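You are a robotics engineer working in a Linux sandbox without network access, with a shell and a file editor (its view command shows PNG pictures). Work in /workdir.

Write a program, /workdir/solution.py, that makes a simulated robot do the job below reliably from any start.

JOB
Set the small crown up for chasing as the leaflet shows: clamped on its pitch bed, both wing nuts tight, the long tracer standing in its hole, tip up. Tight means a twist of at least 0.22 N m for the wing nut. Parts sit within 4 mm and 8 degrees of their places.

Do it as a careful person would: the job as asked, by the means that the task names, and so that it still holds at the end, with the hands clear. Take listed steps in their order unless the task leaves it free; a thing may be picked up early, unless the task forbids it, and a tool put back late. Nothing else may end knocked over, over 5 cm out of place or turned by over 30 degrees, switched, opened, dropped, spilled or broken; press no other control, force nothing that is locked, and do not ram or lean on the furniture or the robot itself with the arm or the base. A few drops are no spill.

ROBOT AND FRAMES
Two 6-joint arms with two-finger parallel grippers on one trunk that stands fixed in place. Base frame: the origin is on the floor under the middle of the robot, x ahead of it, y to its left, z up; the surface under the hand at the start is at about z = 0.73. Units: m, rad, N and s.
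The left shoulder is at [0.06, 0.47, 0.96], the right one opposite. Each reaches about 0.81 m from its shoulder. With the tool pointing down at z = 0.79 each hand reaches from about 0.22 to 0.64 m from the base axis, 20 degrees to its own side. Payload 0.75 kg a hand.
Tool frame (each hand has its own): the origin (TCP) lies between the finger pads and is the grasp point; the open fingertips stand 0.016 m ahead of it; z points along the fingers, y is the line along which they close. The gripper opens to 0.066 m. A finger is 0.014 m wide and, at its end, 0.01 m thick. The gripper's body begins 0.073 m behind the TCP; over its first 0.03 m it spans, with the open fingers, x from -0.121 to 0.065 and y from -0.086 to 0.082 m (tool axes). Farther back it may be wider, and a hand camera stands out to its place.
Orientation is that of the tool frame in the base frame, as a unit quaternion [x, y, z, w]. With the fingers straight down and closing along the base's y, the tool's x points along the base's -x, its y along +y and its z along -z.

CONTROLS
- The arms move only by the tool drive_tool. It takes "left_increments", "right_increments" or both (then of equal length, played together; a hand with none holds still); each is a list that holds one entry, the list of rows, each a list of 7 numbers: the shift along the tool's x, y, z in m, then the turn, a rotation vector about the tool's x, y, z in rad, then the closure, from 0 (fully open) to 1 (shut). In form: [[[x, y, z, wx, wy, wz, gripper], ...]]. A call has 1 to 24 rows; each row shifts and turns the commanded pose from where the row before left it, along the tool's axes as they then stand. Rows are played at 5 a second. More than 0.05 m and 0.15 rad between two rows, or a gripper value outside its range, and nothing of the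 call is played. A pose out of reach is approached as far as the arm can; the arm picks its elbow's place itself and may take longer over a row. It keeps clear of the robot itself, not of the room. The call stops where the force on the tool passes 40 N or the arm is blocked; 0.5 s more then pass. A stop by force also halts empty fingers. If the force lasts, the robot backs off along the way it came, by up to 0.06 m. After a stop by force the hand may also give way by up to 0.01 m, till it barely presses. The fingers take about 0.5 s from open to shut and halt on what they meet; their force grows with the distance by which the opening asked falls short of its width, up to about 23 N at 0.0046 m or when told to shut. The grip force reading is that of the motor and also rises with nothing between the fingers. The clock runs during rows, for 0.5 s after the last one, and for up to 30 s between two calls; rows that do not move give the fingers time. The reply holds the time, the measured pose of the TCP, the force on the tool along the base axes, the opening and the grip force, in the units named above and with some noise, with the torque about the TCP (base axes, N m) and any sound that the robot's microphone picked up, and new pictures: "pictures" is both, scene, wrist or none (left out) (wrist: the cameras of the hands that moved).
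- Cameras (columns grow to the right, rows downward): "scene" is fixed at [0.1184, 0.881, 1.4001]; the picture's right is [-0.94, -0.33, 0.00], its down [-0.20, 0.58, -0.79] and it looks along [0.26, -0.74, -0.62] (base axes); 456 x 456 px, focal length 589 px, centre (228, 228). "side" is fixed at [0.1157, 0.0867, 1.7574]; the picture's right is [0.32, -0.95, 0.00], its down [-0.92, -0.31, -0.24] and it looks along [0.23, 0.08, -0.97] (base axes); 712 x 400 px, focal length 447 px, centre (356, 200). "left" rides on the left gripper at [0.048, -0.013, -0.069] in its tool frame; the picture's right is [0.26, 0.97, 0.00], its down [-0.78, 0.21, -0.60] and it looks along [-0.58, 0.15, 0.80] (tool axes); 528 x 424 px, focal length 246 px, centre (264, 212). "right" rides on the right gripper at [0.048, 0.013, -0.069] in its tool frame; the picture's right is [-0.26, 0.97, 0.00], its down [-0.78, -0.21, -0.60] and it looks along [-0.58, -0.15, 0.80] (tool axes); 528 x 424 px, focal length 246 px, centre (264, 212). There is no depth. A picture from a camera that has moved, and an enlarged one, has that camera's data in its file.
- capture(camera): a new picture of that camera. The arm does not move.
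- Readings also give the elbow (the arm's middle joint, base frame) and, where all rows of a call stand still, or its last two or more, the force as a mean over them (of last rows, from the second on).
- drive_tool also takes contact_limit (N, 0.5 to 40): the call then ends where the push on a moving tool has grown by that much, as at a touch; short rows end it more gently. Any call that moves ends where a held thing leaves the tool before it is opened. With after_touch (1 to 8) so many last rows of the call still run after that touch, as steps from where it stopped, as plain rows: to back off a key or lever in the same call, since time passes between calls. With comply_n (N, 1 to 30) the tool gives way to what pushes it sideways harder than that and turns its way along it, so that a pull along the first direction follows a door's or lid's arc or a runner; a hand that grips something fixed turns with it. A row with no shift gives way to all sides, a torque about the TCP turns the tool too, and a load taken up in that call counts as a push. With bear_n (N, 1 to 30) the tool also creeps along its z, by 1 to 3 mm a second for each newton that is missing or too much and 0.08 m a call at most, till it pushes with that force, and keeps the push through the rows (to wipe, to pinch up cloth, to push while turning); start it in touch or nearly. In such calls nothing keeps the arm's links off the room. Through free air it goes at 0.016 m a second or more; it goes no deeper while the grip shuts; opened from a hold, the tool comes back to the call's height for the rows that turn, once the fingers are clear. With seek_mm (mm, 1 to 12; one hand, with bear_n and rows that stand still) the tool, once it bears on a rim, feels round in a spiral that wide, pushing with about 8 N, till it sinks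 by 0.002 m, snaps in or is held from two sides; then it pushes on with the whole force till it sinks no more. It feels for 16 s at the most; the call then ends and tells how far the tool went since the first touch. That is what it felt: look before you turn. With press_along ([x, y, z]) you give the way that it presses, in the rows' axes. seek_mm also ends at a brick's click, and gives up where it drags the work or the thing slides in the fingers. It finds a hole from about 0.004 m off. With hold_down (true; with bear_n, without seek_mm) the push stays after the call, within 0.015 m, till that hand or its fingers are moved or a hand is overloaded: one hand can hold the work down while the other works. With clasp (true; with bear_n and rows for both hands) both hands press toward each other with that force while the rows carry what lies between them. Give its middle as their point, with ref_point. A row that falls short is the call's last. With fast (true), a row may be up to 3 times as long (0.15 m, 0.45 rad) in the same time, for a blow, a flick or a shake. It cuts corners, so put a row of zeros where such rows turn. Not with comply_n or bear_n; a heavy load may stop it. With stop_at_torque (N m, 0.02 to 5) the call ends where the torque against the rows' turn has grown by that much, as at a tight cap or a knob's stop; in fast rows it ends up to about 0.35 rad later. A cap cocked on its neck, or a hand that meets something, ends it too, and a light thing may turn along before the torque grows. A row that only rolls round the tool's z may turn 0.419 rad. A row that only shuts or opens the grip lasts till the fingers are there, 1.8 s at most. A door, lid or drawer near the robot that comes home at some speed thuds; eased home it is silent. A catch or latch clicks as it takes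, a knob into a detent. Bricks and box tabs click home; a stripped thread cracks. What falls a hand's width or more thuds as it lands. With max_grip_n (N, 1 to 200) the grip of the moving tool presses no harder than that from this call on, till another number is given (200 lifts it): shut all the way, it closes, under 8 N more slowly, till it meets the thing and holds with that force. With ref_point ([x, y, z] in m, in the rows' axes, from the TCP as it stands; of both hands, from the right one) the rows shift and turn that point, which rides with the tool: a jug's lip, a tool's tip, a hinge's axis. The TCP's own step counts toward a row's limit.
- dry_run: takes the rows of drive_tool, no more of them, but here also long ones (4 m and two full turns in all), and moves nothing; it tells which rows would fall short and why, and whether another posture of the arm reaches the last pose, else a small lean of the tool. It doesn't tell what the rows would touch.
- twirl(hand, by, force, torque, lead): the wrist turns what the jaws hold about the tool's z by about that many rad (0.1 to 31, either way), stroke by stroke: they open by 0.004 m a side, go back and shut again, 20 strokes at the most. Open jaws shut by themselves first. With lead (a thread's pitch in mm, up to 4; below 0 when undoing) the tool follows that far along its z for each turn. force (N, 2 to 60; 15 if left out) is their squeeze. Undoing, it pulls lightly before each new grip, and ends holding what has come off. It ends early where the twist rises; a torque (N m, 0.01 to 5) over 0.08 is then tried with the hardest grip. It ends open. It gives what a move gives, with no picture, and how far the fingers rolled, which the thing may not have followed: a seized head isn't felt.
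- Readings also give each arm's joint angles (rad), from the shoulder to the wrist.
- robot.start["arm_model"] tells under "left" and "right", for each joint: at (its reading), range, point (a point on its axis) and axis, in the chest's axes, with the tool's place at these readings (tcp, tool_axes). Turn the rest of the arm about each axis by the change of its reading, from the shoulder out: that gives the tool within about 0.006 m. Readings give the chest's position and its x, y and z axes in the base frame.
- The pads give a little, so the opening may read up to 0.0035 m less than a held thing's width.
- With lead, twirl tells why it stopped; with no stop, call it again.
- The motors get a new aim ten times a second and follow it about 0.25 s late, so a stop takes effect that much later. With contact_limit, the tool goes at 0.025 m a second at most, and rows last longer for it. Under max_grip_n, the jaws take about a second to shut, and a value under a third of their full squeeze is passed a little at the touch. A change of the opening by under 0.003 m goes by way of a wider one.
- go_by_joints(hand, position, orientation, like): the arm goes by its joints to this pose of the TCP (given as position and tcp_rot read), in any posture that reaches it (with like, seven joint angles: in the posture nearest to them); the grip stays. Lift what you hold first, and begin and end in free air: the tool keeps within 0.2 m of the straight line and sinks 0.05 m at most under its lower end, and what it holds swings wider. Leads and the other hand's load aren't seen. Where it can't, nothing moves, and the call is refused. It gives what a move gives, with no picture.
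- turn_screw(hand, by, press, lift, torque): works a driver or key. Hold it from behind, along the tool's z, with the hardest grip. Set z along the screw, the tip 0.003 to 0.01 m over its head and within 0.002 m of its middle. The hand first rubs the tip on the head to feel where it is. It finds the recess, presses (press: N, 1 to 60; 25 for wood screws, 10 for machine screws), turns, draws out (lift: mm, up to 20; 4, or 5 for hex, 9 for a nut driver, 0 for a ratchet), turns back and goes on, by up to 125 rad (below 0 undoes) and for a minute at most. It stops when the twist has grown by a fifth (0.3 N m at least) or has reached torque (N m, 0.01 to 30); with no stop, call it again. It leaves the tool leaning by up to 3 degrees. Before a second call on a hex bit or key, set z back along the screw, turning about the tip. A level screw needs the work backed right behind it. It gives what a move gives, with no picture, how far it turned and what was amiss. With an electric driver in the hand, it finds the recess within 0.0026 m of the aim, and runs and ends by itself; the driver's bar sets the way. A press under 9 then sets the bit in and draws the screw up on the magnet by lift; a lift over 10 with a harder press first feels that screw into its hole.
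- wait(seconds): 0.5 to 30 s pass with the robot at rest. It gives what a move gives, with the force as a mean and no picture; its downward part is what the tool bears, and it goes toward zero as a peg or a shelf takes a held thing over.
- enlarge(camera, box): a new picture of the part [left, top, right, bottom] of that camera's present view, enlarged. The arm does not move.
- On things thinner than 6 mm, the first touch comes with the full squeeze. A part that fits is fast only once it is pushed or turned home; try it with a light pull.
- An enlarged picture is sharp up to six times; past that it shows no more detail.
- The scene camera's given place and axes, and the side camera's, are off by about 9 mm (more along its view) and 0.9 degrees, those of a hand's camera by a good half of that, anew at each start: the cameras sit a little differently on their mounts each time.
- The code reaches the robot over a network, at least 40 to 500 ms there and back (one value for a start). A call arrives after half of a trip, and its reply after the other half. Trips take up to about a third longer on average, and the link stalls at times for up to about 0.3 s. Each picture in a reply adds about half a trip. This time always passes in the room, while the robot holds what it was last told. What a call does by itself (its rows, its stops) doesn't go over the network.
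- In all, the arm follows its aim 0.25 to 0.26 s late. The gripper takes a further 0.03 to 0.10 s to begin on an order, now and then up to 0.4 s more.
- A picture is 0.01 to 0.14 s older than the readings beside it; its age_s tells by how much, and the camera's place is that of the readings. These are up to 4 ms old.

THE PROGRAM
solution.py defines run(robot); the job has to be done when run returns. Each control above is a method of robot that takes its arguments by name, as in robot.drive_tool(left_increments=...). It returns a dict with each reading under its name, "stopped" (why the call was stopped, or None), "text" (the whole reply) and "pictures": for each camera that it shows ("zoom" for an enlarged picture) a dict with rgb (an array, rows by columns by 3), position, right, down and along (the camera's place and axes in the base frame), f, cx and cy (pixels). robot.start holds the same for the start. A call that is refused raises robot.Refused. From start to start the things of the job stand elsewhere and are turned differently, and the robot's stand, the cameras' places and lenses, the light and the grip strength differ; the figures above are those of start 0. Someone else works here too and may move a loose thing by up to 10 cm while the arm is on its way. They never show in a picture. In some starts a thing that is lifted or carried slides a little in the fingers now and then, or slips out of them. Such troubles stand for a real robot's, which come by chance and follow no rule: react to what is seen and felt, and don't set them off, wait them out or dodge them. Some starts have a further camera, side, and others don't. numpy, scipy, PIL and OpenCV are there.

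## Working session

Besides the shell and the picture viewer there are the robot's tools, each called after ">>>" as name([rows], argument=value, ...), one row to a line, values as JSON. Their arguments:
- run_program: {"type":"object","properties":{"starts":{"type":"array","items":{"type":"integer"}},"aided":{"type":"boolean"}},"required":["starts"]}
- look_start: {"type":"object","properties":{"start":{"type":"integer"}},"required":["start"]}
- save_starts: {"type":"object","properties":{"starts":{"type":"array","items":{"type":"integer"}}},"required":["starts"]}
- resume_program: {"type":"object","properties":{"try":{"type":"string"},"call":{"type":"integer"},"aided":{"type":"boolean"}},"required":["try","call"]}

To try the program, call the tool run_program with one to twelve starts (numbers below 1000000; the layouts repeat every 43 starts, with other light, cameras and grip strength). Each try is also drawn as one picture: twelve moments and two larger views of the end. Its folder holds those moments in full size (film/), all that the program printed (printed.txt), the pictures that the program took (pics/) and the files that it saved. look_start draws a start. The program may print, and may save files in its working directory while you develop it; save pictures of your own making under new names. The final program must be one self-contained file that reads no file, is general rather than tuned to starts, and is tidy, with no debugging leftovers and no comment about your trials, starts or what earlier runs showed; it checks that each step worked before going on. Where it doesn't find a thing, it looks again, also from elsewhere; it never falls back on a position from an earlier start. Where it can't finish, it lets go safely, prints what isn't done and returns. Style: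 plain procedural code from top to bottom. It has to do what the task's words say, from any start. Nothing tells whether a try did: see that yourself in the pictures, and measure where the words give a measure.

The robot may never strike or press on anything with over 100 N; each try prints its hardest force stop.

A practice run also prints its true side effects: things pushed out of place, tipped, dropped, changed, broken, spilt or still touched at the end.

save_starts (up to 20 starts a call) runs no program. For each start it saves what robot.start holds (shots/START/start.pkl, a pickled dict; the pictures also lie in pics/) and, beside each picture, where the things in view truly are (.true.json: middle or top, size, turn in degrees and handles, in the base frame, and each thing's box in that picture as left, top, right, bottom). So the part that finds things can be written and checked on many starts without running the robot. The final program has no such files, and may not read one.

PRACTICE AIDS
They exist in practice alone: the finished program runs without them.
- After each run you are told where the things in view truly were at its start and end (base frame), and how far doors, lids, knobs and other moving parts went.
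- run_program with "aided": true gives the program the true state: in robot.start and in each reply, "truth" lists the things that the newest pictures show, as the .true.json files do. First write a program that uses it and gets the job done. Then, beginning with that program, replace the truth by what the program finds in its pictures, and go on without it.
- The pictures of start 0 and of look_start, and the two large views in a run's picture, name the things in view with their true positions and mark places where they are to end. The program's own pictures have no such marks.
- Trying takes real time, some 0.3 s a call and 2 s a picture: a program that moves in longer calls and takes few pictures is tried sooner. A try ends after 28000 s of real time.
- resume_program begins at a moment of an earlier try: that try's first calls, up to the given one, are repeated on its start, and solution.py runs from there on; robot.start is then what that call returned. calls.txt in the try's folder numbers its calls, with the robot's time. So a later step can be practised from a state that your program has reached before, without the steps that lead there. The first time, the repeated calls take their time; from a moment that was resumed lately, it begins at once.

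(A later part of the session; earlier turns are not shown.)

```bash
cd /workdir; cat src/a_*.py src/b_*.py src/c_*.py src/d_*.py
```

```text
"""Sets the small crown up for chasing: bed, crown, bar, two wing nuts, tracer.

All places are kept in the work frame: the origin lies on the board under the middle of the clamp's base, y points
from the square hole toward the studs and z points up. Shapes are written in mm, everything else in m and rad.
"""
import itertools

import cv2
import numpy as np
from scipy.spatial import ConvexHull
from scipy.spatial.transform import Rotation

MM = 0.001
DEG = np.pi / 180
HANDS = ('left', 'right')
SIDE = {'left': -1, 'right': 1}
OTHER = {'left': 'right', 'right': 'left'}


# ---------------------------------------------------------------- poses

def shift(x=0.0, y=0.0, z=0.0):
    pose = np.eye(4)
    pose[:3, 3] = x, y, z
    return pose


def spin(axis, angle):
    """The turn about x, y or z (axis 0, 1 or 2)."""
    pose = np.eye(4)
    i, j = (axis + 1) % 3, (axis + 2) % 3
    pose[i, i] = pose[j, j] = np.cos(angle)
    pose[j, i] = np.sin(angle)
    pose[i, j] = -pose[j, i]
    return pose


def to_pose(six):
    """The pose of a shift and a rotation vector."""
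    pose = shift(*six[:3])
    pose[:3, :3] = cv2.Rodrigues(np.array(six[3:], float))[0]
    return pose


def to_six(pose):
    return np.r_[pose[:3, 3], Rotation.from_matrix(pose[:3, :3]).as_rotvec()]


def inv(pose):
    return np.linalg.inv(pose)


def norm(vectors):
    return np.linalg.norm(vectors, axis=-1)


def unit(vectors):
    return vectors / (norm(vectors)[..., None] + 1e-12)


def apply(pose, points):
    return np.asarray(points) @ pose[:3, :3].T + pose[:3, 3]


def nudged(pose, six):
    """The pose shifted, and turned about its own origin, along the outer axes."""
    return shift(*pose[:3, 3]) @ to_pose(six) @ shift(*-pose[:3, 3]) @ pose


def between(start, end):
    """The nudge that leads from one pose to another."""
    return np.r_[end[:3, 3] - start[:3, 3], Rotation.from_matrix(end[:3, :3] @ start[:3, :3].T).as_rotvec()]


# ---------------------------------------------------------------- shapes

def solid(points, drawn=True):
    """The convex body round these points: its faces, and its edges with the normals of the two faces at each."""
    hull = ConvexHull(np.array(points, float) * MM)
    faces = hull.equations
    i, k = np.nonzero(hull.neighbors > np.arange(len(faces))[:, None])
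    j = hull.neighbors[i, k]
    bend = (faces[i, :3] * faces[j, :3]).sum(1)
    ends = [hull.points[hull.simplices[i, (k + n) % 3]] for n in (1, 2)]
    edges = np.stack(ends + [faces[i, :3], faces[j, :3]], 1)
    keep = (bend < 0.99999) & drawn
    return dict(faces=np.unique(faces.round(7), axis=0), edges=edges[keep], sharp=bend[keep] < 0.8,
                corners=hull.points[hull.vertices])


def block(xs, ys, zs, drawn=True):
    return solid([(x, y, z) for x in xs for y in ys for z in zs], drawn)


def circle(radius, z, x=0, y=0):
    angles = np.arange(24) * 15 * DEG
    return np.c_[x + 1.006 * radius * np.cos(angles), y + 1.006 * radius * np.sin(angles), np.full(24, z)]


def lathed(profile, x=0, y=0, drawn=True):
    return solid(np.vstack([circle(radius, z, x, y) for radius, z in profile]), drawn)


def rim(loop, normal=(0, 0, 1)):
    """The rim of a hole in a face."""
    loop = np.array(loop, float) * MM
    normals = np.tile(normal, (len(loop), 1))
    return dict(faces=None, edges=np.stack([loop, np.roll(loop, -1, 0), normals, normals], 1),
                sharp=np.ones(len(loop), bool), corners=loop)


def oblong(xs, ys, z):
    return [(xs[0], ys[0], z), (xs[1], ys[0], z), (xs[1], ys[1], z), (xs[0], ys[1], z)]


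def behind(points, eye, shape, pose, margin=-0.0001):
    """Which of the points the shape hides from the eye."""
    points, eye = apply(inv(pose), points), apply(inv(pose), eye)
    hidden = np.zeros(len(points), bool)
    for part in shape:
        faces = part['faces']
        if faces is not None:
            at_point = points @ faces[:, :3].T + faces[:, 3] - margin
            at_eye = faces[:, :3] @ eye + faces[:, 3] - margin
            crossing = at_point / (at_point - at_eye + 1e-15)
            enters = np.where(at_point > 0, np.where(at_eye < 0, crossing, 2), 0).max(1)
            leaves = np.where((at_point <= 0) & (at_eye > 0), crossing, 1).min(1)
            hidden |= enters < leaves
    return hidden


def outline(shape, pose, eye, spacing):
    """Points on the edges seen from the eye, about `spacing` rad apart, each with the way across the edge."""
    near = apply(inv(pose), eye)
    edges = np.concatenate([part['edges'] for part in shape])
    sharp = np.concatenate([part['sharp'] for part in shape])
    facing = ((near - edges[:, :1]) * edges[:, 2:]).sum(2) > 0
    edges = edges[(facing[:, 0] != facing[:, 1]) | (facing.all(1) & sharp)]
    along, sight = edges[:, 1] - edges[:, 0], near - edges[:, :2].mean(1)
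    lengths = norm(np.cross(along, sight)) / (sight ** 2).sum(1) / spacing
    ends = np.r_[0, np.cumsum(lengths)]
    steps = np.arange(0.5, ends[-1], max(1, ends[-1] / 4000))
    i = np.searchsorted(ends, steps) - 1
    points = edges[i, 0] + along[i] * ((steps - ends[i]) / lengths[i])[:, None]
    across = unit(np.cross(along[i], near - points))
    across *= np.where((across * (edges[i, 2] + edges[i, 3])).sum(1) < 0, -1, 1)[:, None]
    points, across = apply(pose, points), across @ pose[:3, :3].T
    seen = ~behind(points, eye, shape, pose)
    return points[seen], across[seen]


# ---------------------------------------------------------------- the things of the job

STUDS = ((-68.0, 46.0), (68.0, 46.0))
BASE = [block((-85, 85), (-120, 120), (8.1, 31.6)),
        block((-87, 87), (-122, 122), (0, 8.1), drawn=False),
        rim(oblong((-30.6, 30.6), (-32.7, 82.8), 31.7)),
        rim(oblong((-7.4, 7.4), (-92.4, -77.6), 31.7))]
BASE += [lathed(profile, x, y) for x, y in STUDS for profile in (
    ((11.8, 31.6), (11.8, 36.4)), ((7.8, 36.4), (7.8, 103.1)), ((3.95, 103.1), (3.95, 122.3), (2.95, 123.8)))]
BED = [block((-27.8, 27.8), (-54.8, 54.8), (0.3, 29.7))]
CROWN = [lathed(profile) for profile in (
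    ((1, -47), (9, -43), (10.5, -41), (12.5, -37), (13, -35)),
    ((13, -35), (18.5, -30), (21, -22), (20.5, -14), (19, -10)),
    ((19, -10), (21.5, -7), (20, -3)),
    ((20, -3), (24.5, 2), (28.7, 13), (29, 25), (28.5, 36), (27.5, 41), (24, 47)))]
BAR = [block((-82.5, 82.5), (-12, 12), (0, 11.7)), block((-25, 25), (-10, 10), (-3, 0), drawn=False),
       rim(oblong((-25, 25), (-10, 10), -3.1), (0, 0, -1))]
BAR += [rim(circle(4.5, z, x), (0, 0, np.sign(z))) for x in (-68.3, 68.3) for z in (-0.1, 11.8)]
WING = ((8.5, 3), (18.1, 8.1), (19.1, 10.1), (20.4, 18.4), (19.4, 20.9), (16.7, 21.9), (13, 21.9), (11, 20.6), (7, 12))
NUT = [lathed(((9.35, 0), (7.4, 12.1))), rim(circle(4.35, 12.2))]
NUT += [solid([(side * r, y, z) for r, z in WING for y in (-1.9, 1.9)]) for side in (-1, 1)]
TRACER = [block((-4.9, 4.9), (-4.9, 4.9), (-47.3, 26)),
          solid(oblong((-4.9, 4.9), (-4.9, 4.9), 26) + oblong((-0.4, 0.4), (-4.6, 4.6), 47.7))]
BOARD_X, BOARD_Y, TABLE_Z = (-150, 220), (-370, 370), -15
STANDS = [block((x - 5, x + 5), (-210, -170), (0, 12)) for x in (-25, 65)]
STANDS += [block((x - 4, x + 4), (-307, -263), (0, 18)) for x in (107, 152)]
STANDS += [block((-75, -5), (y - 5, y + 5), (0, 20)) for y in (228.5, 279)]

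FINGER = [[(x, y, z) for z, xs, ys in sections for x in xs for y in ys] for sections in (
    ((16, (-1.3, 8.7), (0, 1.4)), (-28, (-19, 16), (3, 21))),
    ((-28, (-19, 16), (3, 22)), (-58, (-31, 26), (4, 27))))]
FINGERS = [[solid(np.array(piece) * (1, side, 1)) for piece in FINGER] for side in (-1, 1)]


def fingers_at(pose, gap):
    return [(shape, pose @ shift(y=side * gap / 2)) for side, shape in zip((-1, 1), FINGERS)]


# ---------------------------------------------------------------- fitting shapes to pictures

def project(view, points):
    local = apply(inv(view['camera']), points)
    depth = np.maximum(local[..., 2:], 0.001)
    return local[..., :2] / depth * view['f'] + view['centre']


def sample(image, pixels):
    pixels = pixels.astype(np.float32)
    return cv2.remap(image, pixels[..., 0], pixels[..., 1], cv2.INTER_LINEAR, borderMode=cv2.BORDER_REPLICATE)


def make_view(picture, camera):
    """A picture made ready for fitting: its brightness and two colour differences, and the camera's pose."""
    rgb = cv2.GaussianBlur(picture['rgb'].astype(np.float32), (0, 0), 0.7)
    mix = np.float32([[0.33, 0.33, 0.33], [1.2, -1.2, 0], [0.6, 0.6, -1.2]])
    return dict(rgb=rgb, tones=rgb @ mix.T, f=picture['f'], camera=camera, hiding=[],
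                centre=np.array([picture['cx'], picture['cy']]) - 0.5)


def in_sight(view, points, border=2):
    """Which of the points lie in the picture with nothing known in front of them."""
    pixels = project(view, points)
    seen = ((pixels > border) & (pixels < np.array(view['rgb'].shape[1::-1]) - border - 1)).all(1)
    for shape, pose in view['hiding']:
        seen[seen] = ~behind(points[seen], view['camera'][:3, 3], shape, pose, 0.0006)
    return seen


def edge_points(view, shape, pose, spacing=4):
    """The shape's visible edge points, their pixels, their normals there, and how a nudge moves them along these."""
    camera = view['camera']
    points, across = outline(shape, pose, camera[:3, 3], spacing / view['f'])
    seen = in_sight(view, points)
    points, across = points[seen], across[seen]
    flat = across @ camera[:3, :2]
    scale = view['f'] / ((points - camera[:3, 3]) @ camera[:3, 2]) / norm(flat)
    slopes = np.c_[across, np.cross(points - pose[:3, 3], across)] * scale[:, None]
    return project(view, points), unit(flat), slopes


def edge_peaks(view, pixels, normals, reach):
    """The places and strengths of the picture's edges within reach (px) across each edge point."""
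    steps = np.arange(-reach - 1, reach + 1.1, 0.5)
    profile = sample(view['tones'], pixels[:, None] + normals[:, None] * steps[:, None])
    change = norm(profile[:, 2:] - profile[:, :-2])
    before, here, after = change[:, :-2], change[:, 1:-1], change[:, 2:]
    peak = (here >= before) & (here > after)
    places = steps[2:-2] + peak * 0.25 * (before - after) / np.minimum(before - 2 * here + after, -1e-6)
    return places, peak * here ** 2 / (here ** 2 + 8 ** 2)


def fit(view, shape, pose, spread, reaches):
    """Moves the shape, within the covariance `spread`, onto the edges in the view.

    Returns its pose, the share of its visible edges that were found (overall, and in the worst direction), and what
    the picture tells of the pose (information).
    """
    prior, total = np.linalg.inv(spread), np.zeros(6)
    for reach in reaches:
        pixels, normals, slopes = edge_points(view, shape, pose)
        if len(pixels) < 12:
            return pose, (0.0, 0.0), np.zeros((6, 6))
        places, strengths = edge_peaks(view, pixels, normals, reach)
        step = np.zeros(6)
        for width in np.geomspace(reach / 2, max(reach / 6, 0.6), 7):
            weights = strengths * np.exp(-0.5 * ((places - (slopes @ step)[:, None]) / width) ** 2)
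            support = weights.sum(1)
            offsets = (weights * places).sum(1) / (support + 1e-9)
            support = support / (support + 0.15)
            weighted = slopes.T * support / (8 * width ** 2)
            step = np.linalg.solve(weighted @ slopes + prior, weighted @ offsets - prior @ total)
        pose, total = nudged(pose, step), total + step
    shares = np.linalg.solve(normals.T @ normals + 0.5 * np.eye(2), normals.T * support @ normals)
    return pose, (support.mean(), np.linalg.eigvals(shares).real.min()), weighted @ slopes


def best_slide(view, shape, pose, reach):
    """The slide of the shape's outline over the picture, up to `reach` px, that meets most edges, and its score."""
    if 'edges' not in view:
        dx, dy = (cv2.Sobel(view['tones'], -1, *order) / 8 for order in ((1, 0), (0, 1)))
        change = np.stack([norm(dx * np.cos(a) + dy * np.sin(a)) for a in np.arange(8) * np.pi / 8])
        aligned = (change / (change.max(0) + 1e-6)) ** 4 * change ** 2 / (change ** 2 + 8 ** 2)
        view['edges'] = np.pad([cv2.GaussianBlur(layer, (0, 0), 1.0) for layer in aligned],
                               ((0, 0), (80, 80), (80, 80)), constant_values=0.1)
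    pixels, normals, _ = edge_points(view, shape, pose)
    if len(pixels) < 8:
        return np.zeros(2), 0.0
    layers = np.round(np.arctan2(normals[:, 1], normals[:, 0]) / np.pi * 8).astype(int) % 8
    votes = sum(view['edges'][layer, v - reach:v + reach + 1, u - reach:u + reach + 1]
                for layer, (u, v) in zip(layers, np.round(pixels).astype(int) + 80)) / len(pixels)
    v, u = np.unravel_index(votes.argmax(), votes.shape)
    return np.array([u - reach, v - reach]), votes.max()


# ---------------------------------------------------------------- the arms: kinematics and calibration

UPPER, CRANK, FOREARM, WRIST = 0.3, 0.06, 0.3, 0.2
LOWEST = np.array([-2.9, -1.7, 0.52, -2.85, 0.25, -2.92])
HIGHEST = np.array([2.9, 1.22, 2.95, 2.85, 2.1, 2.92])
DOWN = np.diag([-1.0, 1, -1, 1])
# How far off may be: the six joints' zeros, the hand's camera on its mount, and the arm's foot in the work frame.
DOUBT = np.r_[0.06, 0.01, 0.01, 0.05, 0.04, 0.04, [0.006] * 3, [0.009] * 3, 0.03, 0.03, 0.006, 0.001, 0.001]
WOBBLE = np.diag([0.0004] * 3 + [0.0015] * 3) ** 2

ARMS = {}
NOW = {}


def links(hand, angles):
    """The frames of the six joints and of the tool, from the shoulder."""
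    side = SIDE[hand]
    frames = [spin(2, side * angles[0])]
    for step in (spin(1, angles[1]), shift(CRANK, 0, UPPER) @ spin(1, angles[2]),
                 shift(z=FOREARM) @ spin(2, side * angles[3]), spin(1, angles[4]), spin(2, side * angles[5]),
                 shift(z=WRIST)):
        frames.append(frames[-1] @ step)
    return frames


def solve_angles(hand, poses):
    """The joint angles that bring the tool to poses given from the shoulder; the arm is straight where too far."""
    wrist = poses[..., :3, 3] - WRIST * poses[..., :3, 2]
    upper, crank = np.hypot(UPPER, CRANK), np.arctan2(CRANK, UPPER)
    bend = np.arccos(np.clip((norm(wrist) ** 2 - upper ** 2 - FOREARM ** 2) / (2 * upper * FOREARM), -1, 1))
    heading = np.arctan2(wrist[..., 1], wrist[..., 0])
    lean = (np.arctan2(norm(wrist[..., :2]), wrist[..., 2])
            - np.arctan2(FOREARM * np.sin(bend), upper + FOREARM * np.cos(bend)))
    along = np.stack([np.sin(lean + bend) * np.cos(heading), np.sin(lean + bend) * np.sin(heading),
                      np.cos(lean + bend)], -1)
    across = np.stack([-np.sin(heading), np.cos(heading), 0 * heading], -1)
    rest = np.stack([np.cross(across, along), across, along], -2) @ poses[..., :3, :3]
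    side = SIDE[hand]
    return np.stack([side * heading, lean - crank, bend + crank, side * np.arctan2(rest[..., 1, 2], rest[..., 0, 2]),
                     np.arccos(np.clip(rest[..., 2, 2], -1, 1)), side * np.arctan2(rest[..., 2, 1], -rest[..., 2, 0])],
                    -1)


def read_angles(hand):
    return np.array(NOW[hand + '_joint angles'])[[0, 1, 3, 4, 5, 6]]


def read_tool(hand):
    """The tool's pose as the motors tell it, from the shoulder."""
    pose = shift(*(NOW[hand + '_position'] - ARMS[hand]['shoulder']))
    pose[:3, :3] = Rotation.from_quat(NOW[hand + '_tcp_rot']).as_matrix()
    return pose


def read_camera(hand, picture):
    pose = shift(*(picture['position'] - ARMS[hand]['shoulder']))
    pose[:3, :3] = Rotation.from_matrix(np.array([picture[k] for k in ('right', 'down', 'along')]).T).as_matrix()
    return pose


def foot(hand, errors):
    return nudged(ARMS[hand]['foot'], np.r_[errors[12:], 0])


def heading(hand, place):
    """The way from the arm's shoulder to a place, as an angle in the work frame."""
    x, y = np.asarray(place)[:2] - ARMS[hand]['foot'][:2, 3]
    return np.arctan2(y, x)


def true_tool(hand, angles):
    """Where the tool truly is, in the work frame, when the joints read these angles."""
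    errors = ARMS[hand]['errors']
    return foot(hand, errors) @ links(hand, angles + errors[:6])[-1]


def tool(hand):
    angles = read_angles(hand)
    return true_tool(hand, angles) @ inv(links(hand, angles)[-1]) @ read_tool(hand)


def angles_for(hand, poses):
    """The joint readings at which the tool truly has these poses in the work frame."""
    errors = ARMS[hand]['errors']
    return solve_angles(hand, inv(foot(hand, errors)) @ poses) - errors[:6]


def in_range(angles):
    return ((angles > LOWEST) & (angles < HIGHEST)).all(-1)


def mount(hand):
    """The hand's camera in the tool's frame."""
    return ARMS[hand]['mount'] @ to_pose(ARMS[hand]['errors'][6:12])


def true_camera(hand, shot, errors):
    """The camera's true pose for a shot: the joint readings, and the camera as read in the tool's frame at them."""
    angles, camera = shot
    return foot(hand, errors) @ links(hand, angles + errors[:6])[-1] @ camera @ to_pose(errors[6:12])


def camera_slopes(hand, shot):
    """The camera's pose, and how each of the arm's errors moves it, as a motion about the work frame's origin."""
    errors = ARMS[hand]['errors']
    camera = true_camera(hand, shot, errors)
    moves = [true_camera(hand, shot, errors + step) @ inv(camera) for step in np.eye(len(errors)) * 1e-6]
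    return camera, np.array([[*move[:3, 3], move[2, 1], move[0, 2], move[1, 0]] for move in moves]).T / 1e-6


def learn_errors(hand):
    """Finds the arm's errors from all its sightings of the base."""
    arm = ARMS[hand]
    for turn in range(2):
        information, pull = np.diag(DOUBT ** -2), -arm['errors'] / DOUBT ** 2
        for shot, seen, weight in arm['sightings']:
            camera, slopes = camera_slopes(hand, shot)
            miss = to_six(seen @ inv(camera))
            if turn:
                weight = weight / (1 + (miss @ weight @ miss / 25) ** 2)
            information, pull = information + slopes.T @ weight @ slopes, pull + slopes.T @ weight @ miss
        arm['spread'] = np.linalg.inv(information)
        arm['errors'] = arm['errors'] + arm['spread'] @ pull


def note_sighting(hand, shot, seen, information):
    weight = np.linalg.inv(np.linalg.inv(information + 1e-3 * np.eye(6)) + WOBBLE)
    sightings = ARMS[hand]['sightings']
    sightings.append((shot, seen, weight))
    del sightings[12:-12]
    learn_errors(hand)


def set_up_arms(start):
    NOW.update(start)
    for hand in HANDS:
        ARMS[hand] = arm = dict(shoulder=start['chest position'] + np.array([0.06, -0.47 * SIDE[hand], 0]),
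                                errors=np.zeros(len(DOUBT)), spread=np.diag(DOUBT ** 2), sightings=[],
                                grip=0.0, held=None, trim=np.zeros(6), tied_trim=np.zeros(6), adrift=True)
        arm['foot'] = shift(*arm['shoulder'])
        arm['aim'] = read_tool(hand)
        arm['mount'] = inv(read_tool(hand)) @ read_camera(hand, start['pictures'][hand])
```

```bash
cd /workdir; cat src/e_*.py src/f_*.py src/g_*.py src/h_*.py
```

```text
# ---------------------------------------------------------------- keeping clear

LEAFLET = [solid([(x, y, z) for x, z in ((228, TABLE_Z), (360, 250), (450, TABLE_Z)) for y in (-300, 300)])]
ROOM = [block(BOARD_X, BOARD_Y, (-60, 0)), block((-150, 700), (-900, 900), (-90, TABLE_Z)),
        block((-150, 700), (440, 900), (-90, 130)), *LEAFLET]
ROUND_STUDS = [lathed(((7.5, 103), (7.5, 123.8)), x, y) for x, y in STUDS]
TRUNK = [solid([(x, y, z) for x, z in ((0, 600), (170, 600), (170, 865), (150, 930), (100, 960), (0, 960))
                for y in (-700, 700)])]
TRUNK += [block((0, 135), (y - 100, y + 100), (900, 1050)) for y in (-470, 470)]
THINGS = {}
# The bench's frame is the work frame as it was before anything moved the clamp.
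PLACES = {'bench': np.eye(4)}


def skin(corners, spacing):
    """Points all over the six-sided body with these eight corners (mm)."""
    corners = np.array(corners, float).reshape(2, 2, 2, 3)
    counts = [int(norm(np.diff(corners, axis=axis)).max() / spacing) + 2 for axis in range(3)]
    shares = [np.linspace((1, 0), (0, 1), count) for count in counts]
    points = np.einsum('ai,bj,ck,ijkd->abcd', *shares, corners)
    outer = np.ones(counts, bool)
    outer[1:-1, 1:-1, 1:-1] = False
    return points[outer] * MM


def box_skin(xs, ys, zs, spacing=14):
    return skin([(x, y, z) for x in xs for y in ys for z in zs], spacing)


FINGER_SKIN = np.vstack([skin([(x, y, z) for z, xs, ys in ((16, (-7, 7), (0, 10)), (-28, (-19, 16), (0, 21)))
                               for x in xs for y in ys], 8), skin(FINGER[1], 8)])
BODY_SKIN = np.vstack([box_skin((-25, 25), (-86, 86), (-88, -72), 11), box_skin((-32, 32), (-86, 86), (-135, -88), 12),
                       box_skin((-35, 35), (-35, 35), (-235, -135), 24), box_skin((25, 65), (-26, 26), (-92, -66), 11),
                       box_skin((-121, -35), (-32, 32), (-150, -88))])


def hand_skin(gap):
    return np.vstack([BODY_SKIN, FINGER_SKIN + (0, gap / 2, 0), FINGER_SKIN * (1, -1, 1) - (0, gap / 2, 0)])


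def shape_skin(shape):
    """Points on a thing's outside: its corners, and more along its long edges."""
    points = [part['corners'][::1 + len(part['corners']) // 40] for part in shape if part['faces'] is not None]
    for edge in np.concatenate([part['edges'] for part in shape]):
        if norm(edge[1] - edge[0]) > 0.02:
            points.append(np.linspace(edge[0], edge[1], int(norm(edge[1] - edge[0]) / 0.008)))
    return np.vstack(points)


def obstacles(but=None):
    """The convex parts of all that stands about, each with its box in the work frame."""
    bodies = [(BASE + ROUND_STUDS, np.eye(4)), (ROOM + STANDS, PLACES['bench']),
              (TRUNK, ARMS['left']['foot'] @ shift(*-ARMS['left']['shoulder']))]
    bodies += [(thing['shape'], thing['pose']) for thing in THINGS.values()
               if thing is not but and thing['pose'] is not None]
    return [part for shape, pose in bodies for part in placed_parts(shape, pose)]


def placed_parts(shape, pose):
    corners = [(part['faces'], apply(pose, part['corners'])) for part in shape if part['faces'] is not None]
    return [(faces @ inv(pose), points.min(0), points.max(0)) for faces, points in corners]


def clearance(points, parts, enough=0.03):
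    """How near the points come to the parts, up to `enough`."""
    low, high, nearest = points.min(0) - enough, points.max(0) + enough, enough
    for faces, part_low, part_high in parts:
        if (part_low < high).all() and (part_high > low).all():
            near = points[((points > part_low - enough) & (points < part_high + enough)).all(1)]
            if len(near):
                nearest = min(nearest, (near @ faces[:, :3].T + faces[:, 3]).max(1).min())
    return nearest


def moving_skin(hand):
    """The hand as it is now, with what it holds."""
    held = ARMS[hand]['held']
    points = hand_skin(NOW[hand + '_finger_gap'])
    return points if held is None else np.vstack([points, apply(held['in_hand'], shape_skin(held['shape']))])


# ---------------------------------------------------------------- moving

ROBOT = {}


def call(control, **arguments):
    reply = getattr(ROBOT['robot'], control)(**arguments)
    NOW.update(reply)
    return reply


def grip_for(gap):
    return float(np.clip(1 - gap / 0.066, 0, 1))


def play(hand, aims, rest=0, **options):
    """Leads the commanded pose through the aims, a row each; tells whether the arm went all the way."""
    arm = ARMS[hand]
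    aims = [arm['aim'], *aims]
    rows = [[*to_six(inv(start) @ end).tolist(), arm['grip']] for start, end in zip(aims, aims[1:])]
    rows += [[0, 0, 0, 0, 0, 0, arm['grip']]] * rest
    for first in range(0, len(rows), 24):
        reply = call('drive_tool', **{hand + '_increments': [rows[first:first + 24]]}, **options)
        if reply['stopped'] or 'out of reach' in reply['text']:
            arm.update(aim=read_tool(hand), adrift=True)
            return False
    arm['aim'] = aims[-1]
    return True


def tie_aim(hand):
    """Makes the robot's commanded pose the same as the one noted here again, after a stop has left that in doubt."""
    arm = ARMS[hand]
    if arm['adrift']:
        angles = solve_angles(hand, read_tool(hand))
        aim = links(hand, angles + dead_band(hand, angles)[0] - arm['trim'] + arm['tied_trim'])[-1]
        try:
            call('go_by_joints', hand=hand, position=(aim[:3, 3] + arm['shoulder']).tolist(),
                 orientation=Rotation.from_matrix(aim[:3, :3]).as_quat().tolist(), like=NOW[hand + '_joint angles'])
            arm.update(aim=aim, trim=arm['tied_trim'], adrift=False)
        except ROBOT['robot'].Refused:
            pass


def set_grip(hand, grip, **options):
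    ARMS[hand]['grip'] = grip
    return play(hand, [], rest=1, **options)


def play_angles(hand, waypoints, stride=0.04, turn=0.14, **options):
    """Leads the commanded joint angles through the waypoints, in rows no longer than a stride and a turn."""
    aims, start = [], solve_angles(hand, ARMS[hand]['aim'])
    for end in waypoints:
        count = 1
        while True:
            poses = [links(hand, angles)[-1] for angles in np.linspace(start, end, count + 1)]
            steps = np.array([between(a, b) for a, b in zip(poses, poses[1:])])
            excess = max(norm(steps[:, :3]).max() / stride, norm(steps[:, 3:]).max() / turn,
                         np.abs(end - start).max() / count / 0.2)
            if excess <= 1:
                break
            count = max(count + 1, int(count * excess))
        aims += poses[1:]
        start = end
    return play(hand, aims, **options)


def dead_band(hand, angles):
    """The middle and half width of the band by which each joint's command leads its reading, for sag and friction."""
    reach = norm((links(hand, angles)[5] @ shift(z=0.06))[:2, 3])
    middle = np.array([0, 9 - 38 * reach, 2, 0, -3.5, 0]) * MM + ARMS[hand]['trim']
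    return middle, np.array([4, 30 * reach - 2, 7, 2.5, 2.5, 4]) * MM


def follow(hand, waypoints, learn=True, **options):
    """Takes the joints' readings through the waypoints, commanding as much beyond each as friction holds them back."""
    arm = ARMS[hand]
    start = at = solve_angles(hand, read_tool(hand))
    lead, commands = solve_angles(hand, arm['aim']) - at, []
    for angles in waypoints:
        middle, half = dead_band(hand, angles)
        change = angles - at
        way = np.sign(change) * (np.abs(change) > 0.0008)
        edge = middle + way * half * np.where(np.abs(change) > 0.02, 1, 0.75)
        short = ((edge - lead) * way > 0) | (np.abs(change) > 0.02)
        lead, at = np.where(short, edge, lead), angles
        commands.append(np.maximum(angles + lead, LOWEST - 0.1))
    went = play_angles(hand, commands, **options)
    if went and learn:
        at = solve_angles(hand, read_tool(hand))
        moved = ((at - start) * way > 0.003) | (np.abs(change) > 0.02)
        arm['trim'] = np.clip(arm['trim'] + 0.4 * moved * (commands[-1] - at - middle - way * half), -0.05, 0.05)
        if not arm['adrift']:
            arm['tied_trim'] = arm['trim']
    return went


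def slide(hand, goal, stride=0.012, **options):
    """Moves the tool along a straight line."""
    start = tool(hand)
    way = between(start, goal)
    count = int(max(norm(way[:3]) / stride, norm(way[3:]) / 0.1)) + 1
    poses = np.array([nudged(start, way * share) for share in np.arange(1, count + 1) / count])
    return follow(hand, angles_for(hand, poses), **options)


def relax(hand):
    """Puts the joints' commands in the middle of their friction, so that the arm does not creep from where it is."""
    angles = solve_angles(hand, read_tool(hand))
    play_angles(hand, [angles + dead_band(hand, angles)[0]])


def swung(aim, turn):
    """The commanded pose turned at the wrist, whose joints follow small steps far better than those of the arm."""
    return aim @ shift(z=-WRIST) @ to_pose([0, 0, 0, *turn]) @ shift(z=WRIST)


def swing_for(hand, goal, point):
    """The turn at the wrist that brings a point of the tool over its place, and how far that turn lifts the point."""
    now = tool(hand)
    moves = np.cross(now[:3, :2].T, apply(now, point) - apply(now, (0, 0, -WRIST))).T
    miss = apply(goal, point) - apply(now, point)
    turn = np.r_[0.85 * np.linalg.solve(moves[:2], miss[:2]), 0.6 * between(now, goal)[3:] @ now[:3, 2]]
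    turn = np.clip(turn, -0.025, 0.025)
    return turn, moves[2] @ turn[:2]


def wiggle(hand):
    """Leads the fingertips round a small circle, so that a part that presses on a rim finds its way in."""
    aim, angles = ARMS[hand]['aim'], np.arange(0, 541, 60) * DEG
    play(hand, [swung(aim, (0.012 * np.cos(angle), 0.012 * np.sin(angle), 0)) for angle in angles] + [aim])


def lower(hand, goal, point, guided=0.0, wiggle_over=np.inf):
    """Sinks to a pose in short steps, the wrist keeping a point over its place but for the last, guided stretch.

    It ends there, or where the tool presses on something; returns how far above its place the point stays.
    """
    lag, drags, wiggles = 0.0, [], 2
    for _ in range(40):
        at = apply(tool(hand), point)
        miss = apply(goal, point) - at
        push = NOW[hand + '_force'][2] - (max(np.median(drags), 0) if drags else 3)
        stalled = lag > 0.03 or (lag > 0.003 and push > 4.5) or (lag > 0 and push > 10)
        if miss[2] > -0.0008 - lag / 10 or (stalled and not (wiggles and wiggle_over < -miss[2] < guided + 0.008)):
            break
        if stalled:
            wiggles -= 1
            wiggle(hand)
            lag = max(lag - (at - apply(tool(hand), point))[2], 0)
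            continue
        step = np.clip(-miss[2], 0.0015, 0.003)
        turn, lift = swing_for(hand, goal, point) if -miss[2] > guided and lag < 0.006 else (np.zeros(3), 0.0)
        if not play(hand, [raised(hand, swung(ARMS[hand]['aim'], turn), -max(step + lift, step / 2))]):
            lag = 0.0
            break
        sunk = at[2] - apply(tool(hand), point)[2]
        lag = lag + step - sunk if sunk < 0.4 * step else 0.0
        if lag == 0:
            drags.append(NOW[hand + '_force'][2])
    height = (apply(tool(hand), point) - apply(goal, point))[2]
    if lag > 0.003:
        play(hand, [raised(hand, ARMS[hand]['aim'], lag - 0.001)])
    return height


def raised(hand, aim, by):
    """The commanded pose shifted so that the tool truly goes straight up."""
    return shift(*(read_tool(hand) @ inv(tool(hand)))[:3, 2] * by) @ aim


def roll(hand, angle, step=0.41, **options):
    """Turns the wrist alone, till its joint is commanded to this angle about the tool's z."""
    aim = ARMS[hand]['aim']
    by = angle - SIDE[hand] * solve_angles(hand, aim)[5]
    count = int(abs(by) / step) + 1
    return play(hand, [aim @ spin(2, by * (k + 1) / count) for k in range(count)], **options)


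def route(hand, goal):
    """Joint waypoints to the goal angles that keep the hand and its load clear, rising no more than needed.

    Where the hand is too cramped for that, it makes do with less room or draws back along its fingers first.
    """
    here, points, parts = read_angles(hand), moving_skin(hand), obstacles()

    def room(angles):
        return clearance(apply(true_tool(hand, angles), points), parts)

    def free(begin, end, margin):
        count = int(np.abs(end - begin) @ (0.6, 0.6, 0.5, 0.25, 0.25, 0.13) / 0.015) + 3
        return all(room(angles) > margin for angles in np.linspace(begin, end, count)[1:-1])

    rise = np.array([0, -1, 0, 0, 0, 0])
    for margin, give, back in ((0.028, 0.003, 0), (0.019, 0.003, 0), (0.019, 0.003, 0.025), (0.019, 0.003, 0.05),
                               (0.015, 0.006, 0)):
        start = angles_for(hand, true_tool(hand, here) @ shift(z=-back)) if back else here
        at_here, at_start, at_goal = (min(room(angles), 0.018) - give for angles in (here, start, goal))
        if back and not (in_range(start) and free(here, start, at_here)):
            continue
        begin = [start] * (back > 0)
        if free(start, goal, min(at_start, at_goal) if np.abs(goal - start).max() < 0.3 else margin):
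            return begin + [goal]
        for height in (0.05, 0.1, 0.16, 0.24, 0.33, 0.45, 0.6):
            for up, down in ((height, 0), (0, height), (height, height / 3), (height / 3, height), (height, height)):
                first, second = start + up * rise, goal + down * rise
                if free(first, second, margin) and free(start, first, at_start) and free(second, goal, at_goal):
                    return begin + [first] * (up > 0) + [second] * (down > 0) + [goal]
    return None


def travel(hand, goal, **options):
    """Takes the tool to a pose by a clear way; tells whether it got there."""
    angles = angles_for(hand, goal)
    waypoints = route(hand, angles) if in_range(angles) else None
    if waypoints is None:
        return False
    tie_aim(hand)
    stride = 0.04 if ARMS[hand]['held'] is None else 0.025
    return follow(hand, waypoints, stride=stride, rest=1, **options)


def park(hand):
    """Puts the arm up and out of the way, on its own side."""
    angles = np.array([0.15, -0.35, 1.95, 0, 1.45, 0.15])
    if np.abs(read_angles(hand) - angles)[:3].max() > 0.1:
        travel(hand, true_tool(hand, angles))


# ---------------------------------------------------------------- looking

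# Colours against the board's, as the middle and half width of redness, yellowness and log brightness.
COLOURS = {'red': ((0.52, -0.25, -0.3), (0.19, 0.2, 1.2)), 'wood': ((0.205, 0.155, 0.15), (0.07, 0.075, 1.0)),
           'brass': ((0.25, 0.72, -0.3), (0.32, 0.47, 1.4)), 'silver': ((0.05, 0.08, 0.7), (0.07, 0.085, 1.0)),
           'pitch': ((0.05, 0.04, -1.1), (0.055, 0.075, 1.15)), 'steel': ((0.045, 0.095, -0.3), (0.07, 0.08, 0.9))}


def log_colour(rgb):
    red, green, blue = np.moveaxis(np.log(rgb + 8), -1, 0)
    return np.stack([red - green, 2 * green - red - blue, (red + green + blue) / 3], -1)


def likeness(view, colour, pixels):
< truncated lines 327-358 >
...ew['shot'], ARMS[hand]['errors'])
    view['tool'] = view['camera'] @ inv(mount(hand))
    view['hiding'] = fingers_at(view['tool'], NOW[hand + '_finger_gap'])


def read_view(hand, picture):
    view, angles = make_view(picture, None), read_angles(hand)
    view['shot'] = angles, inv(links(hand, angles)[-1]) @ read_camera(hand, picture)
    aim_view(hand, view)
    balance(hand, view)
    return view


def past(view, but=None):
    """The view with the base and the known things added to what hides part of it."""
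    bodies = [] if but is BASE else [(BASE, np.eye(4))]
    for thing in THINGS.values():
        if thing is not but and thing['pose'] is not None:
            bodies.append((thing['shape'], thing['pose']))
    for hand in HANDS:
        held = ARMS[hand]['held']
        if held is not None and held is not but:
            bodies.append((held['shape'], tool(hand) @ held['in_hand']))
    return dict(view, hiding=view['hiding'] + bodies)


def sight_base(hand, view):
    """Fits the base in the view and learns the arm's errors from it; tells whether the base was found."""
    camera, slopes = camera_slopes(hand, view['shot'])
    spread = slopes @ ARMS[hand]['spread'] @ slopes.T + 4 * WOBBLE
    seen = past(view, BASE)
    pixels, _, moves = edge_points(seen, BASE, np.eye(4))
    if len(pixels) < 100:
        return False
    doubt = np.sqrt(((moves @ spread) * moves).sum(1).mean())
    fits = []
    for roll in ((-3, 0, 3) if doubt > 4 else (0,)):
        base = camera @ spin(2, roll * DEG) @ inv(camera)
        if doubt > 2:
            du, dv = best_slide(seen, BASE, base, int(min(4 * doubt, 60)))[0] * 0.85 / view['f']
            base = camera @ to_pose([0, 0, 0, -dv, du, 0]) @ inv(camera) @ base
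        fits.append(fit(seen, BASE, base, spread, (12, 6, 4, 3) if doubt > 2 else (6, 3, 3)))
    base, (share, _), information = max(fits, key=lambda found: found[1])
    if share < 0.62:
        return False
    note_sighting(hand, view['shot'], inv(base) @ camera, information)
    aim_view(hand, view)
    balance(hand, view)
    return True


def snap(hand):
    """A view from where the hand is."""
    return read_view(hand, call('capture', camera=hand)['pictures'][hand])


def close_up(hand, view, points, most=4):
    """An enlarged view of these points, if that is worth a picture."""
    size = np.array(view['rgb'].shape[1::-1])
    pixels = project(view, points)
    zoom = min(most, *(size / (np.ptp(pixels, axis=0) + 24)))
    if zoom < 1.5:
        return view
    corner = np.clip((pixels.min(0) + pixels.max(0) - size / zoom) / 2, 0, size - size / zoom)
    box = [int(side) for side in (*corner, *(corner + size / zoom))]
    return read_view(hand, call('enlarge', camera=hand, box=box)['pictures']['zoom'])


def view_pose(hand, target, distance, roll=None, lean=0.0, swing=0.0, above=0.02):
    """The tool pose, of those that are reached and clear, that best sees the target from this far.

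    Roll is the tool's heading in the work frame; lean and swing tip it away from the shoulder and across that way.
    """
    out = heading(hand, target)
    rolls = out + np.arange(-150, 151, 30) * DEG if roll is None else roll + np.array([0, -20, 20, -40, 40]) * DEG
    sight = apply(mount(hand), distance * np.array([0, -np.sin(21 * DEG), np.cos(21 * DEG)]))
    poses, costs = [], []
    for extra in np.arange(-10, 51, 6) * DEG:
        for turn in rolls:
            pose = spin(2, out) @ spin(1, -lean - extra) @ spin(0, swing) @ spin(2, turn - out) @ DOWN
            poses.append(shift(*target) @ pose @ shift(*-sight))
            costs.append(2 * abs(extra) + (0 if roll is None else abs(turn - roll)))
    angles = angles_for(hand, np.array(poses))
    costs = costs + 0.1 * np.abs(angles - read_angles(hand)).max(1)
    points, parts = moving_skin(hand), obstacles()
    for k in np.argsort(costs):
        if in_range(angles[k]) and clearance(apply(poses[k], points), parts, above) >= above:
            return poses[k]
    return None


def look(hand, target, distance, **options):
    """Goes to look at a point and returns the view, or None where the arm cannot."""
    pose = view_pose(hand, np.asarray(target, float), distance, **options)
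    if pose is None or not travel(hand, pose):
        return None
    return snap(hand)


def spot_base(views, floor):
    """The base's rough pose, from where the views show its red wood near the floor pose; None if they do not."""
    plane = apply(floor, grid((-0.35, 0.35), (-0.6, 0.6), 0.031, 0.005))
    red = np.zeros(plane.shape[:2], np.float32)
    for view in views:
        seen = in_sight(view, plane.reshape(-1, 3)).reshape(red.shape)
        red += seen * (2 * likeness(view, 'red', project(view, plane)) - 1)
    around = grid((-0.17, 0.171), (-0.17, 0.171), 0, 0.005)
    best = (0.3, None)
    for yaw in np.arange(-90, 90, 3) * DEG:
        outside = (np.abs(apply(spin(2, -yaw), around))[..., :2] - (0.085, 0.12)).max(-1)
        kernel = np.where(outside < 0, 1.0, np.where(outside < 0.025, -0.5, 0))
        votes = cv2.filter2D(red, -1, kernel / np.abs(kernel).sum(), borderType=cv2.BORDER_CONSTANT)
        if votes.max() > best[0]:
            x, y, _ = plane.reshape(-1, 3)[votes.argmax()]
            best = (votes.max(), shift(x, y, floor[2, 3]) @ spin(2, yaw))
    return best[1]


def find_base(start):
    """Looks for the base, sweeping the arms over the table if need be, and makes its frame the work frame."""
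    views = [read_view(hand, start['pictures'][hand]) for hand in HANDS]
    for hand, turn in ((None, 0), ('left', 0.6), ('right', 0.6), ('left', 1.0), ('right', 1.0), ('left', 0.2)):
        if hand:
            park(OTHER[hand])
            tie_aim(hand)
            follow(hand, [np.array([turn, 0.2, 1.35, 0, 1.45, 0])], rest=1)
            views.append(snap(hand))
        base = spot_base(views, shift(0.45, 0, 0.7445))
        if base is not None:
            for arm in ARMS.values():
                arm['foot'] = inv(base) @ arm['foot']
            return True
    return False


def calibrate(hand):
    """Learns the arm's errors by looking at the base from many sides; tells whether they are known well enough."""
    arm = ARMS[hand]
    park(OTHER[hand])
    for distance, roll, lean, swing in ((0.36, 0, 0, 0), (0.33, 70, 0, 12), (0.27, 130, 15, 25), (0.26, 10, 35, 0),
                                        (0.27, -130, 15, -25), (0.3, -70, 0, -12), (0.22, 0, 0, 0),
                                        (0.33, 40, 20, -20), (0.33, -40, 20, 20), (0.3, 100, 0, 0), (0.3, -100, 0, 0)):
        view = look(hand, (0, 0.015, 0.04), distance, roll=heading(hand, (0, 0)) + roll * DEG, lean=lean * DEG,
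                    swing=swing * DEG, above=0.05)
        base = None if view is None or arm['sightings'] else spot_base([view], np.eye(4))
        if base is not None:
            arm['foot'] = inv(base) @ arm['foot']
            aim_view(hand, view)
        if view is not None:
            sight_base(hand, view)
        if len(arm['sightings']) >= 7:
            break
    return len(arm['sightings']) >= 4


# ---------------------------------------------------------------- the loose parts: how they rest, are held and end

PINCH = np.array([0, 0, 10]) * MM
ALONG_X = spin(2, 90 * DEG) @ DOWN
LYING = spin(1, 90 * DEG)
TIPPED = spin(0, 99 * DEG)
# Let go on the rim of its hub like this, a nut falls upright.
ON_RIM = shift(z=0.0032) @ spin(0, 20 * DEG)
ON_EDGE = spin(0, 90 * DEG)
# Let go at this slant, a bar that stood on its edge falls on its pad.
SLANT = shift(z=0.011) @ spin(0, 38 * DEG)
UPSIDE_DOWN = spin(0, 180 * DEG)


def pinches(point, way, width, lean, cost=0.0, slack=20, deep=16, step=10, flips=(0, 180), swings=(0,), squares=False,
            rough=False):
    """Grasps at a point of a part (mm), the open fingertips reaching no more than `deep` below it.

    `way` turns the upright tool into the part's frame. From there it leans in the fingers' plane by up to `lean`
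    degrees and swings across it. 'approach' is the tool's pose on the lying part and 'tool' that on the held one; they
    differ where flat sides square the part in the fingers. A rough grasp leaves in doubt how the part sits in them,
    and only serves to bring it to a better place.
    """
    gap, grasps = min(width + slack, 66), []
    tips = np.array(oblong((-7, 7), (-gap / 2 - 10, gap / 2 + 10), 6))
    for angle, swing, flip in itertools.product(range(-lean, lean + 1, step), swings, flips):
        turn = spin(1, angle * DEG) @ spin(0, swing * DEG)
        frame = shift(*np.array(point) * MM) @ way @ shift(z=min(deep - apply(turn, tips)[:, 2].max(), 0) * MM) @ turn
        grip = spin(2, flip * DEG) @ shift(*-PINCH)
        grasps.append(dict(approach=frame @ grip, tool=frame @ spin(0, -swing * squares * DEG) @ grip,
                           width=width * MM, gap=gap * MM, cost=cost, rough=rough, blind=False))
    return grasps


def turns(pose, count):
    return [pose @ spin(2, 2 * np.pi * k / count) for k in range(count)]


BED_GRASPS = [*pinches((0, 0, 22), ALONG_X, 55.6, 50),
              *pinches((0, -8, 22), ALONG_X, 55.6, 20, 0.3),
              *pinches((0, 0, 17), ALONG_X, 55.6, 40, 3, step=20, swings=(-10, 10), squares=True)]
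CROWN_GRASPS = [*pinches((0, 0, 14), LYING, 57.5, 40),
                *pinches((0, 0, 14), LYING, 57.5, 40, 2, step=20, swings=(-15, 15))]
BAR_GRASPS = [*pinches((-34, 0, 6.5), DOWN, 24, 50, deep=7.5, flips=[0]),
              *pinches((34, 0, 6.5), DOWN, 24, 50, deep=7.5, flips=[180])]
# Held in these ways, the bar does not show the camera well how it sits lengthwise.
BAR_GRASPS += [dict(grasp, blind=True) for grasp in (
    *pinches((0, 0, 6.5), DOWN, 24, 40, 1.5, deep=7.5),
    *(grasp for x in (-60, 60) for grasp in pinches((x, 0, 6.5), DOWN, 24, 40, 2.5, 14, 7.5, 20)),
    *(grasp for x in (-45, 0, 45)
      for grasp in pinches((x, 0, 6.5), DOWN, 24, 30, 3, 11, 8, 15, swings=(-11, 11), squares=True)))]
BAR_GRASPS += [dict(grasp, tool=SLANT @ grasp['tool']) for x in range(-60, 61, 30)
               for grasp in pinches((x, 10, 5), inv(ON_EDGE) @ DOWN, 13, 10, 1, 13, 6, rough=True)]
# A bar that lies upside down is taken by either end to be turned over, or elsewhere to be brought into the open.
BAR_GRASPS += [dict(grasp, approach=turn @ grasp['approach']) for turn in turns(np.eye(4), 2)
               for grasp in pinches((-66, 0, 4.5), UPSIDE_DOWN @ DOWN, 24, 45, 0, 16, 5.7, 9)]
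BAR_GRASPS += [grasp for x in (-40, 0, 40) for grasp in
               pinches((x, 0, 4.5), UPSIDE_DOWN @ DOWN, 24, 30, 1, 14, 5.7, 15, swings=(-11, 0, 11), squares=True,
                       rough=True)]
NUT_GRASPS = [*pinches((0, 0, 17), ALONG_X, 40.8, 50, 0, 16),
              *pinches((0, 0, 8.5), DOWN, 17.5, 50, 0.5, 16, 7),
              *(grasp for yaw in (-22, 22)
                for grasp in pinches((0, 0, 8.5), spin(2, yaw * DEG) @ DOWN, 17.5, 45, 1.2, 20, 7, 15)),
              *(grasp for yaw in (-45, 45)
                for grasp in pinches((0, 0, 8.5), spin(2, yaw * DEG) @ DOWN, 17.5, 45, 1.5, 28, 7, 15, rough=True)),
              *(grasp for x in (-15.5, 15.5) for grasp in pinches((x, 0, 17), DOWN, 3.8, 45, 2.5, 12, 15, 15,
                                                                  swings=(-35, -18, 18, 35), squares=True, rough=True)),
              *pinches((0, 0, 17), inv(TIPPED) @ ALONG_X, 40.8, 55, 0.8, 12, 5.2, rough=True),
              *(grasp for yaw in range(-60, 61, 30) for grasp in
                pinches((0, 0, 9), inv(TIPPED) @ spin(2, yaw * DEG) @ DOWN, 20, 45, 3, 28, 7, 15, rough=True))]
TRACER_GRASPS = [grasp for way in (LYING, spin(2, -90 * DEG) @ LYING) for grasp in (
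    *pinches((0, 0, -2), way, 9.8, 55, deep=3.6, step=5),
    *pinches((0, 0, -30), way, 9.8, 40, 2, 14, 3.6, 20),
    *pinches((0, 0, 18), way, 9.8, 40, 2, 14, 3.6, 20),
    *pinches((0, 0, -2), way, 9.8, 40, 3, 10, 3.6, 20, swings=(-12, 12), squares=True))]

# rests: how a part lies on a flat top; perches: how on its stands; footprint: the half sizes of what it stands on;
# sure: the score from which a fit counts as the part; mouth: how far over its place it meets what it is set into;
# foot: its point that goes in first; play: how far over its place it may be let go; marks: the points that have to be
# within the leeway of their places; wobble: by how many degrees it may turn in the fingers, about the tool's axes.
KINDS = {
    'bed': dict(shape=BED, colour='pitch', grasps=BED_GRASPS, rests=[np.eye(4)], perches=[], footprint=(0.028, 0.055),
                sure=0.5, zoom=4, mouth=0.008, foot=(0, 0, 0), play=0.007, wobble=(0.01, 6, 0.01),
                marks=oblong((-0.028, 0.028), (-0.055, 0.055), 0), leeway=0.0038),
    'crown': dict(shape=CROWN, colour='silver', grasps=CROWN_GRASPS, rests=[shift(z=0.0265) @ spin(1, 80 * DEG)],
                  perches=[shift(z=0.035) @ LYING], footprint=(0.05, 0.05), sure=0.45, zoom=1, mouth=0.012,
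                  foot=(0, 0, 0), play=0.005, wobble=(2, 6, 2), marks=[(0, 0, -0.025), (0, 0, 0.025)], leeway=0.0035),
    'bar': dict(shape=BAR, colour='wood', grasps=BAR_GRASPS,
                rests=[shift(z=0.003), shift(z=0.012) @ ON_EDGE, shift(z=0.0117) @ UPSIDE_DOWN],
                perches=[shift(z=0.012)], footprint=(0.03, 0.012), sure=0.55, zoom=4, mouth=0.021, foot=(0, 0, 0),
                play=0.005, wobble=(2, 6, 2), marks=[(-0.068, 0, 0), (0.068, 0, 0)], leeway=0.003),
    'nut': dict(shape=NUT, colour='brass', grasps=NUT_GRASPS, rests=[np.eye(4), shift(z=0.0092) @ TIPPED], perches=[],
                footprint=(0.012, 0.012), sure=0.48, zoom=4, mouth=0.002, foot=(0, 0, 0), play=0.002, wobble=(5, 6, 6),
                marks=[(0, 0, 0)], leeway=0.0026),
    'tracer': dict(shape=TRACER, colour='steel', grasps=TRACER_GRASPS, rests=turns(shift(z=0.0049) @ LYING, 4)[:2],
                   perches=[shift(z=0.019) @ LYING], footprint=(0.047, 0.005), sure=0.48, zoom=4, mouth=0.021,
                   foot=(0, 0, -0.047), play=0.008, wobble=(2, 6, 2), marks=[(0, 0, -0.02)], leeway=0.004),
}
# The heights of the tops of the work on which these parts may come to lie when they slip: the crown's and the bar's.
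LEDGES, OVER_BENCH = {'bar': 0.1, 'nut': 0.1147}, 0.08


def inner_points(shape, low, high):
    """About 300 points spread through the shape."""
    points = np.random.default_rng(0).uniform(low, high, (4000, 3))
    depths = [(points @ part['faces'][:, :3].T + part['faces'][:, 3]).max(1) for part in shape
              if part['faces'] is not None]
    return points[np.min(depths, 0) < -0.0008][:300]


def new_thing(name, kind):
    shape = KINDS[kind]['shape']
    corners = np.vstack([part['corners'] for part in shape])
    low, high = corners.min(0), corners.max(0)
    THINGS[name] = dict(KINDS[kind], name=name, kind=kind, pose=None, last=None, taken=None, seated=False,
                        middle=(low + high) / 2, size=norm(high - low) / 2, inner=inner_points(shape, low, high))
    return THINGS[name]
```

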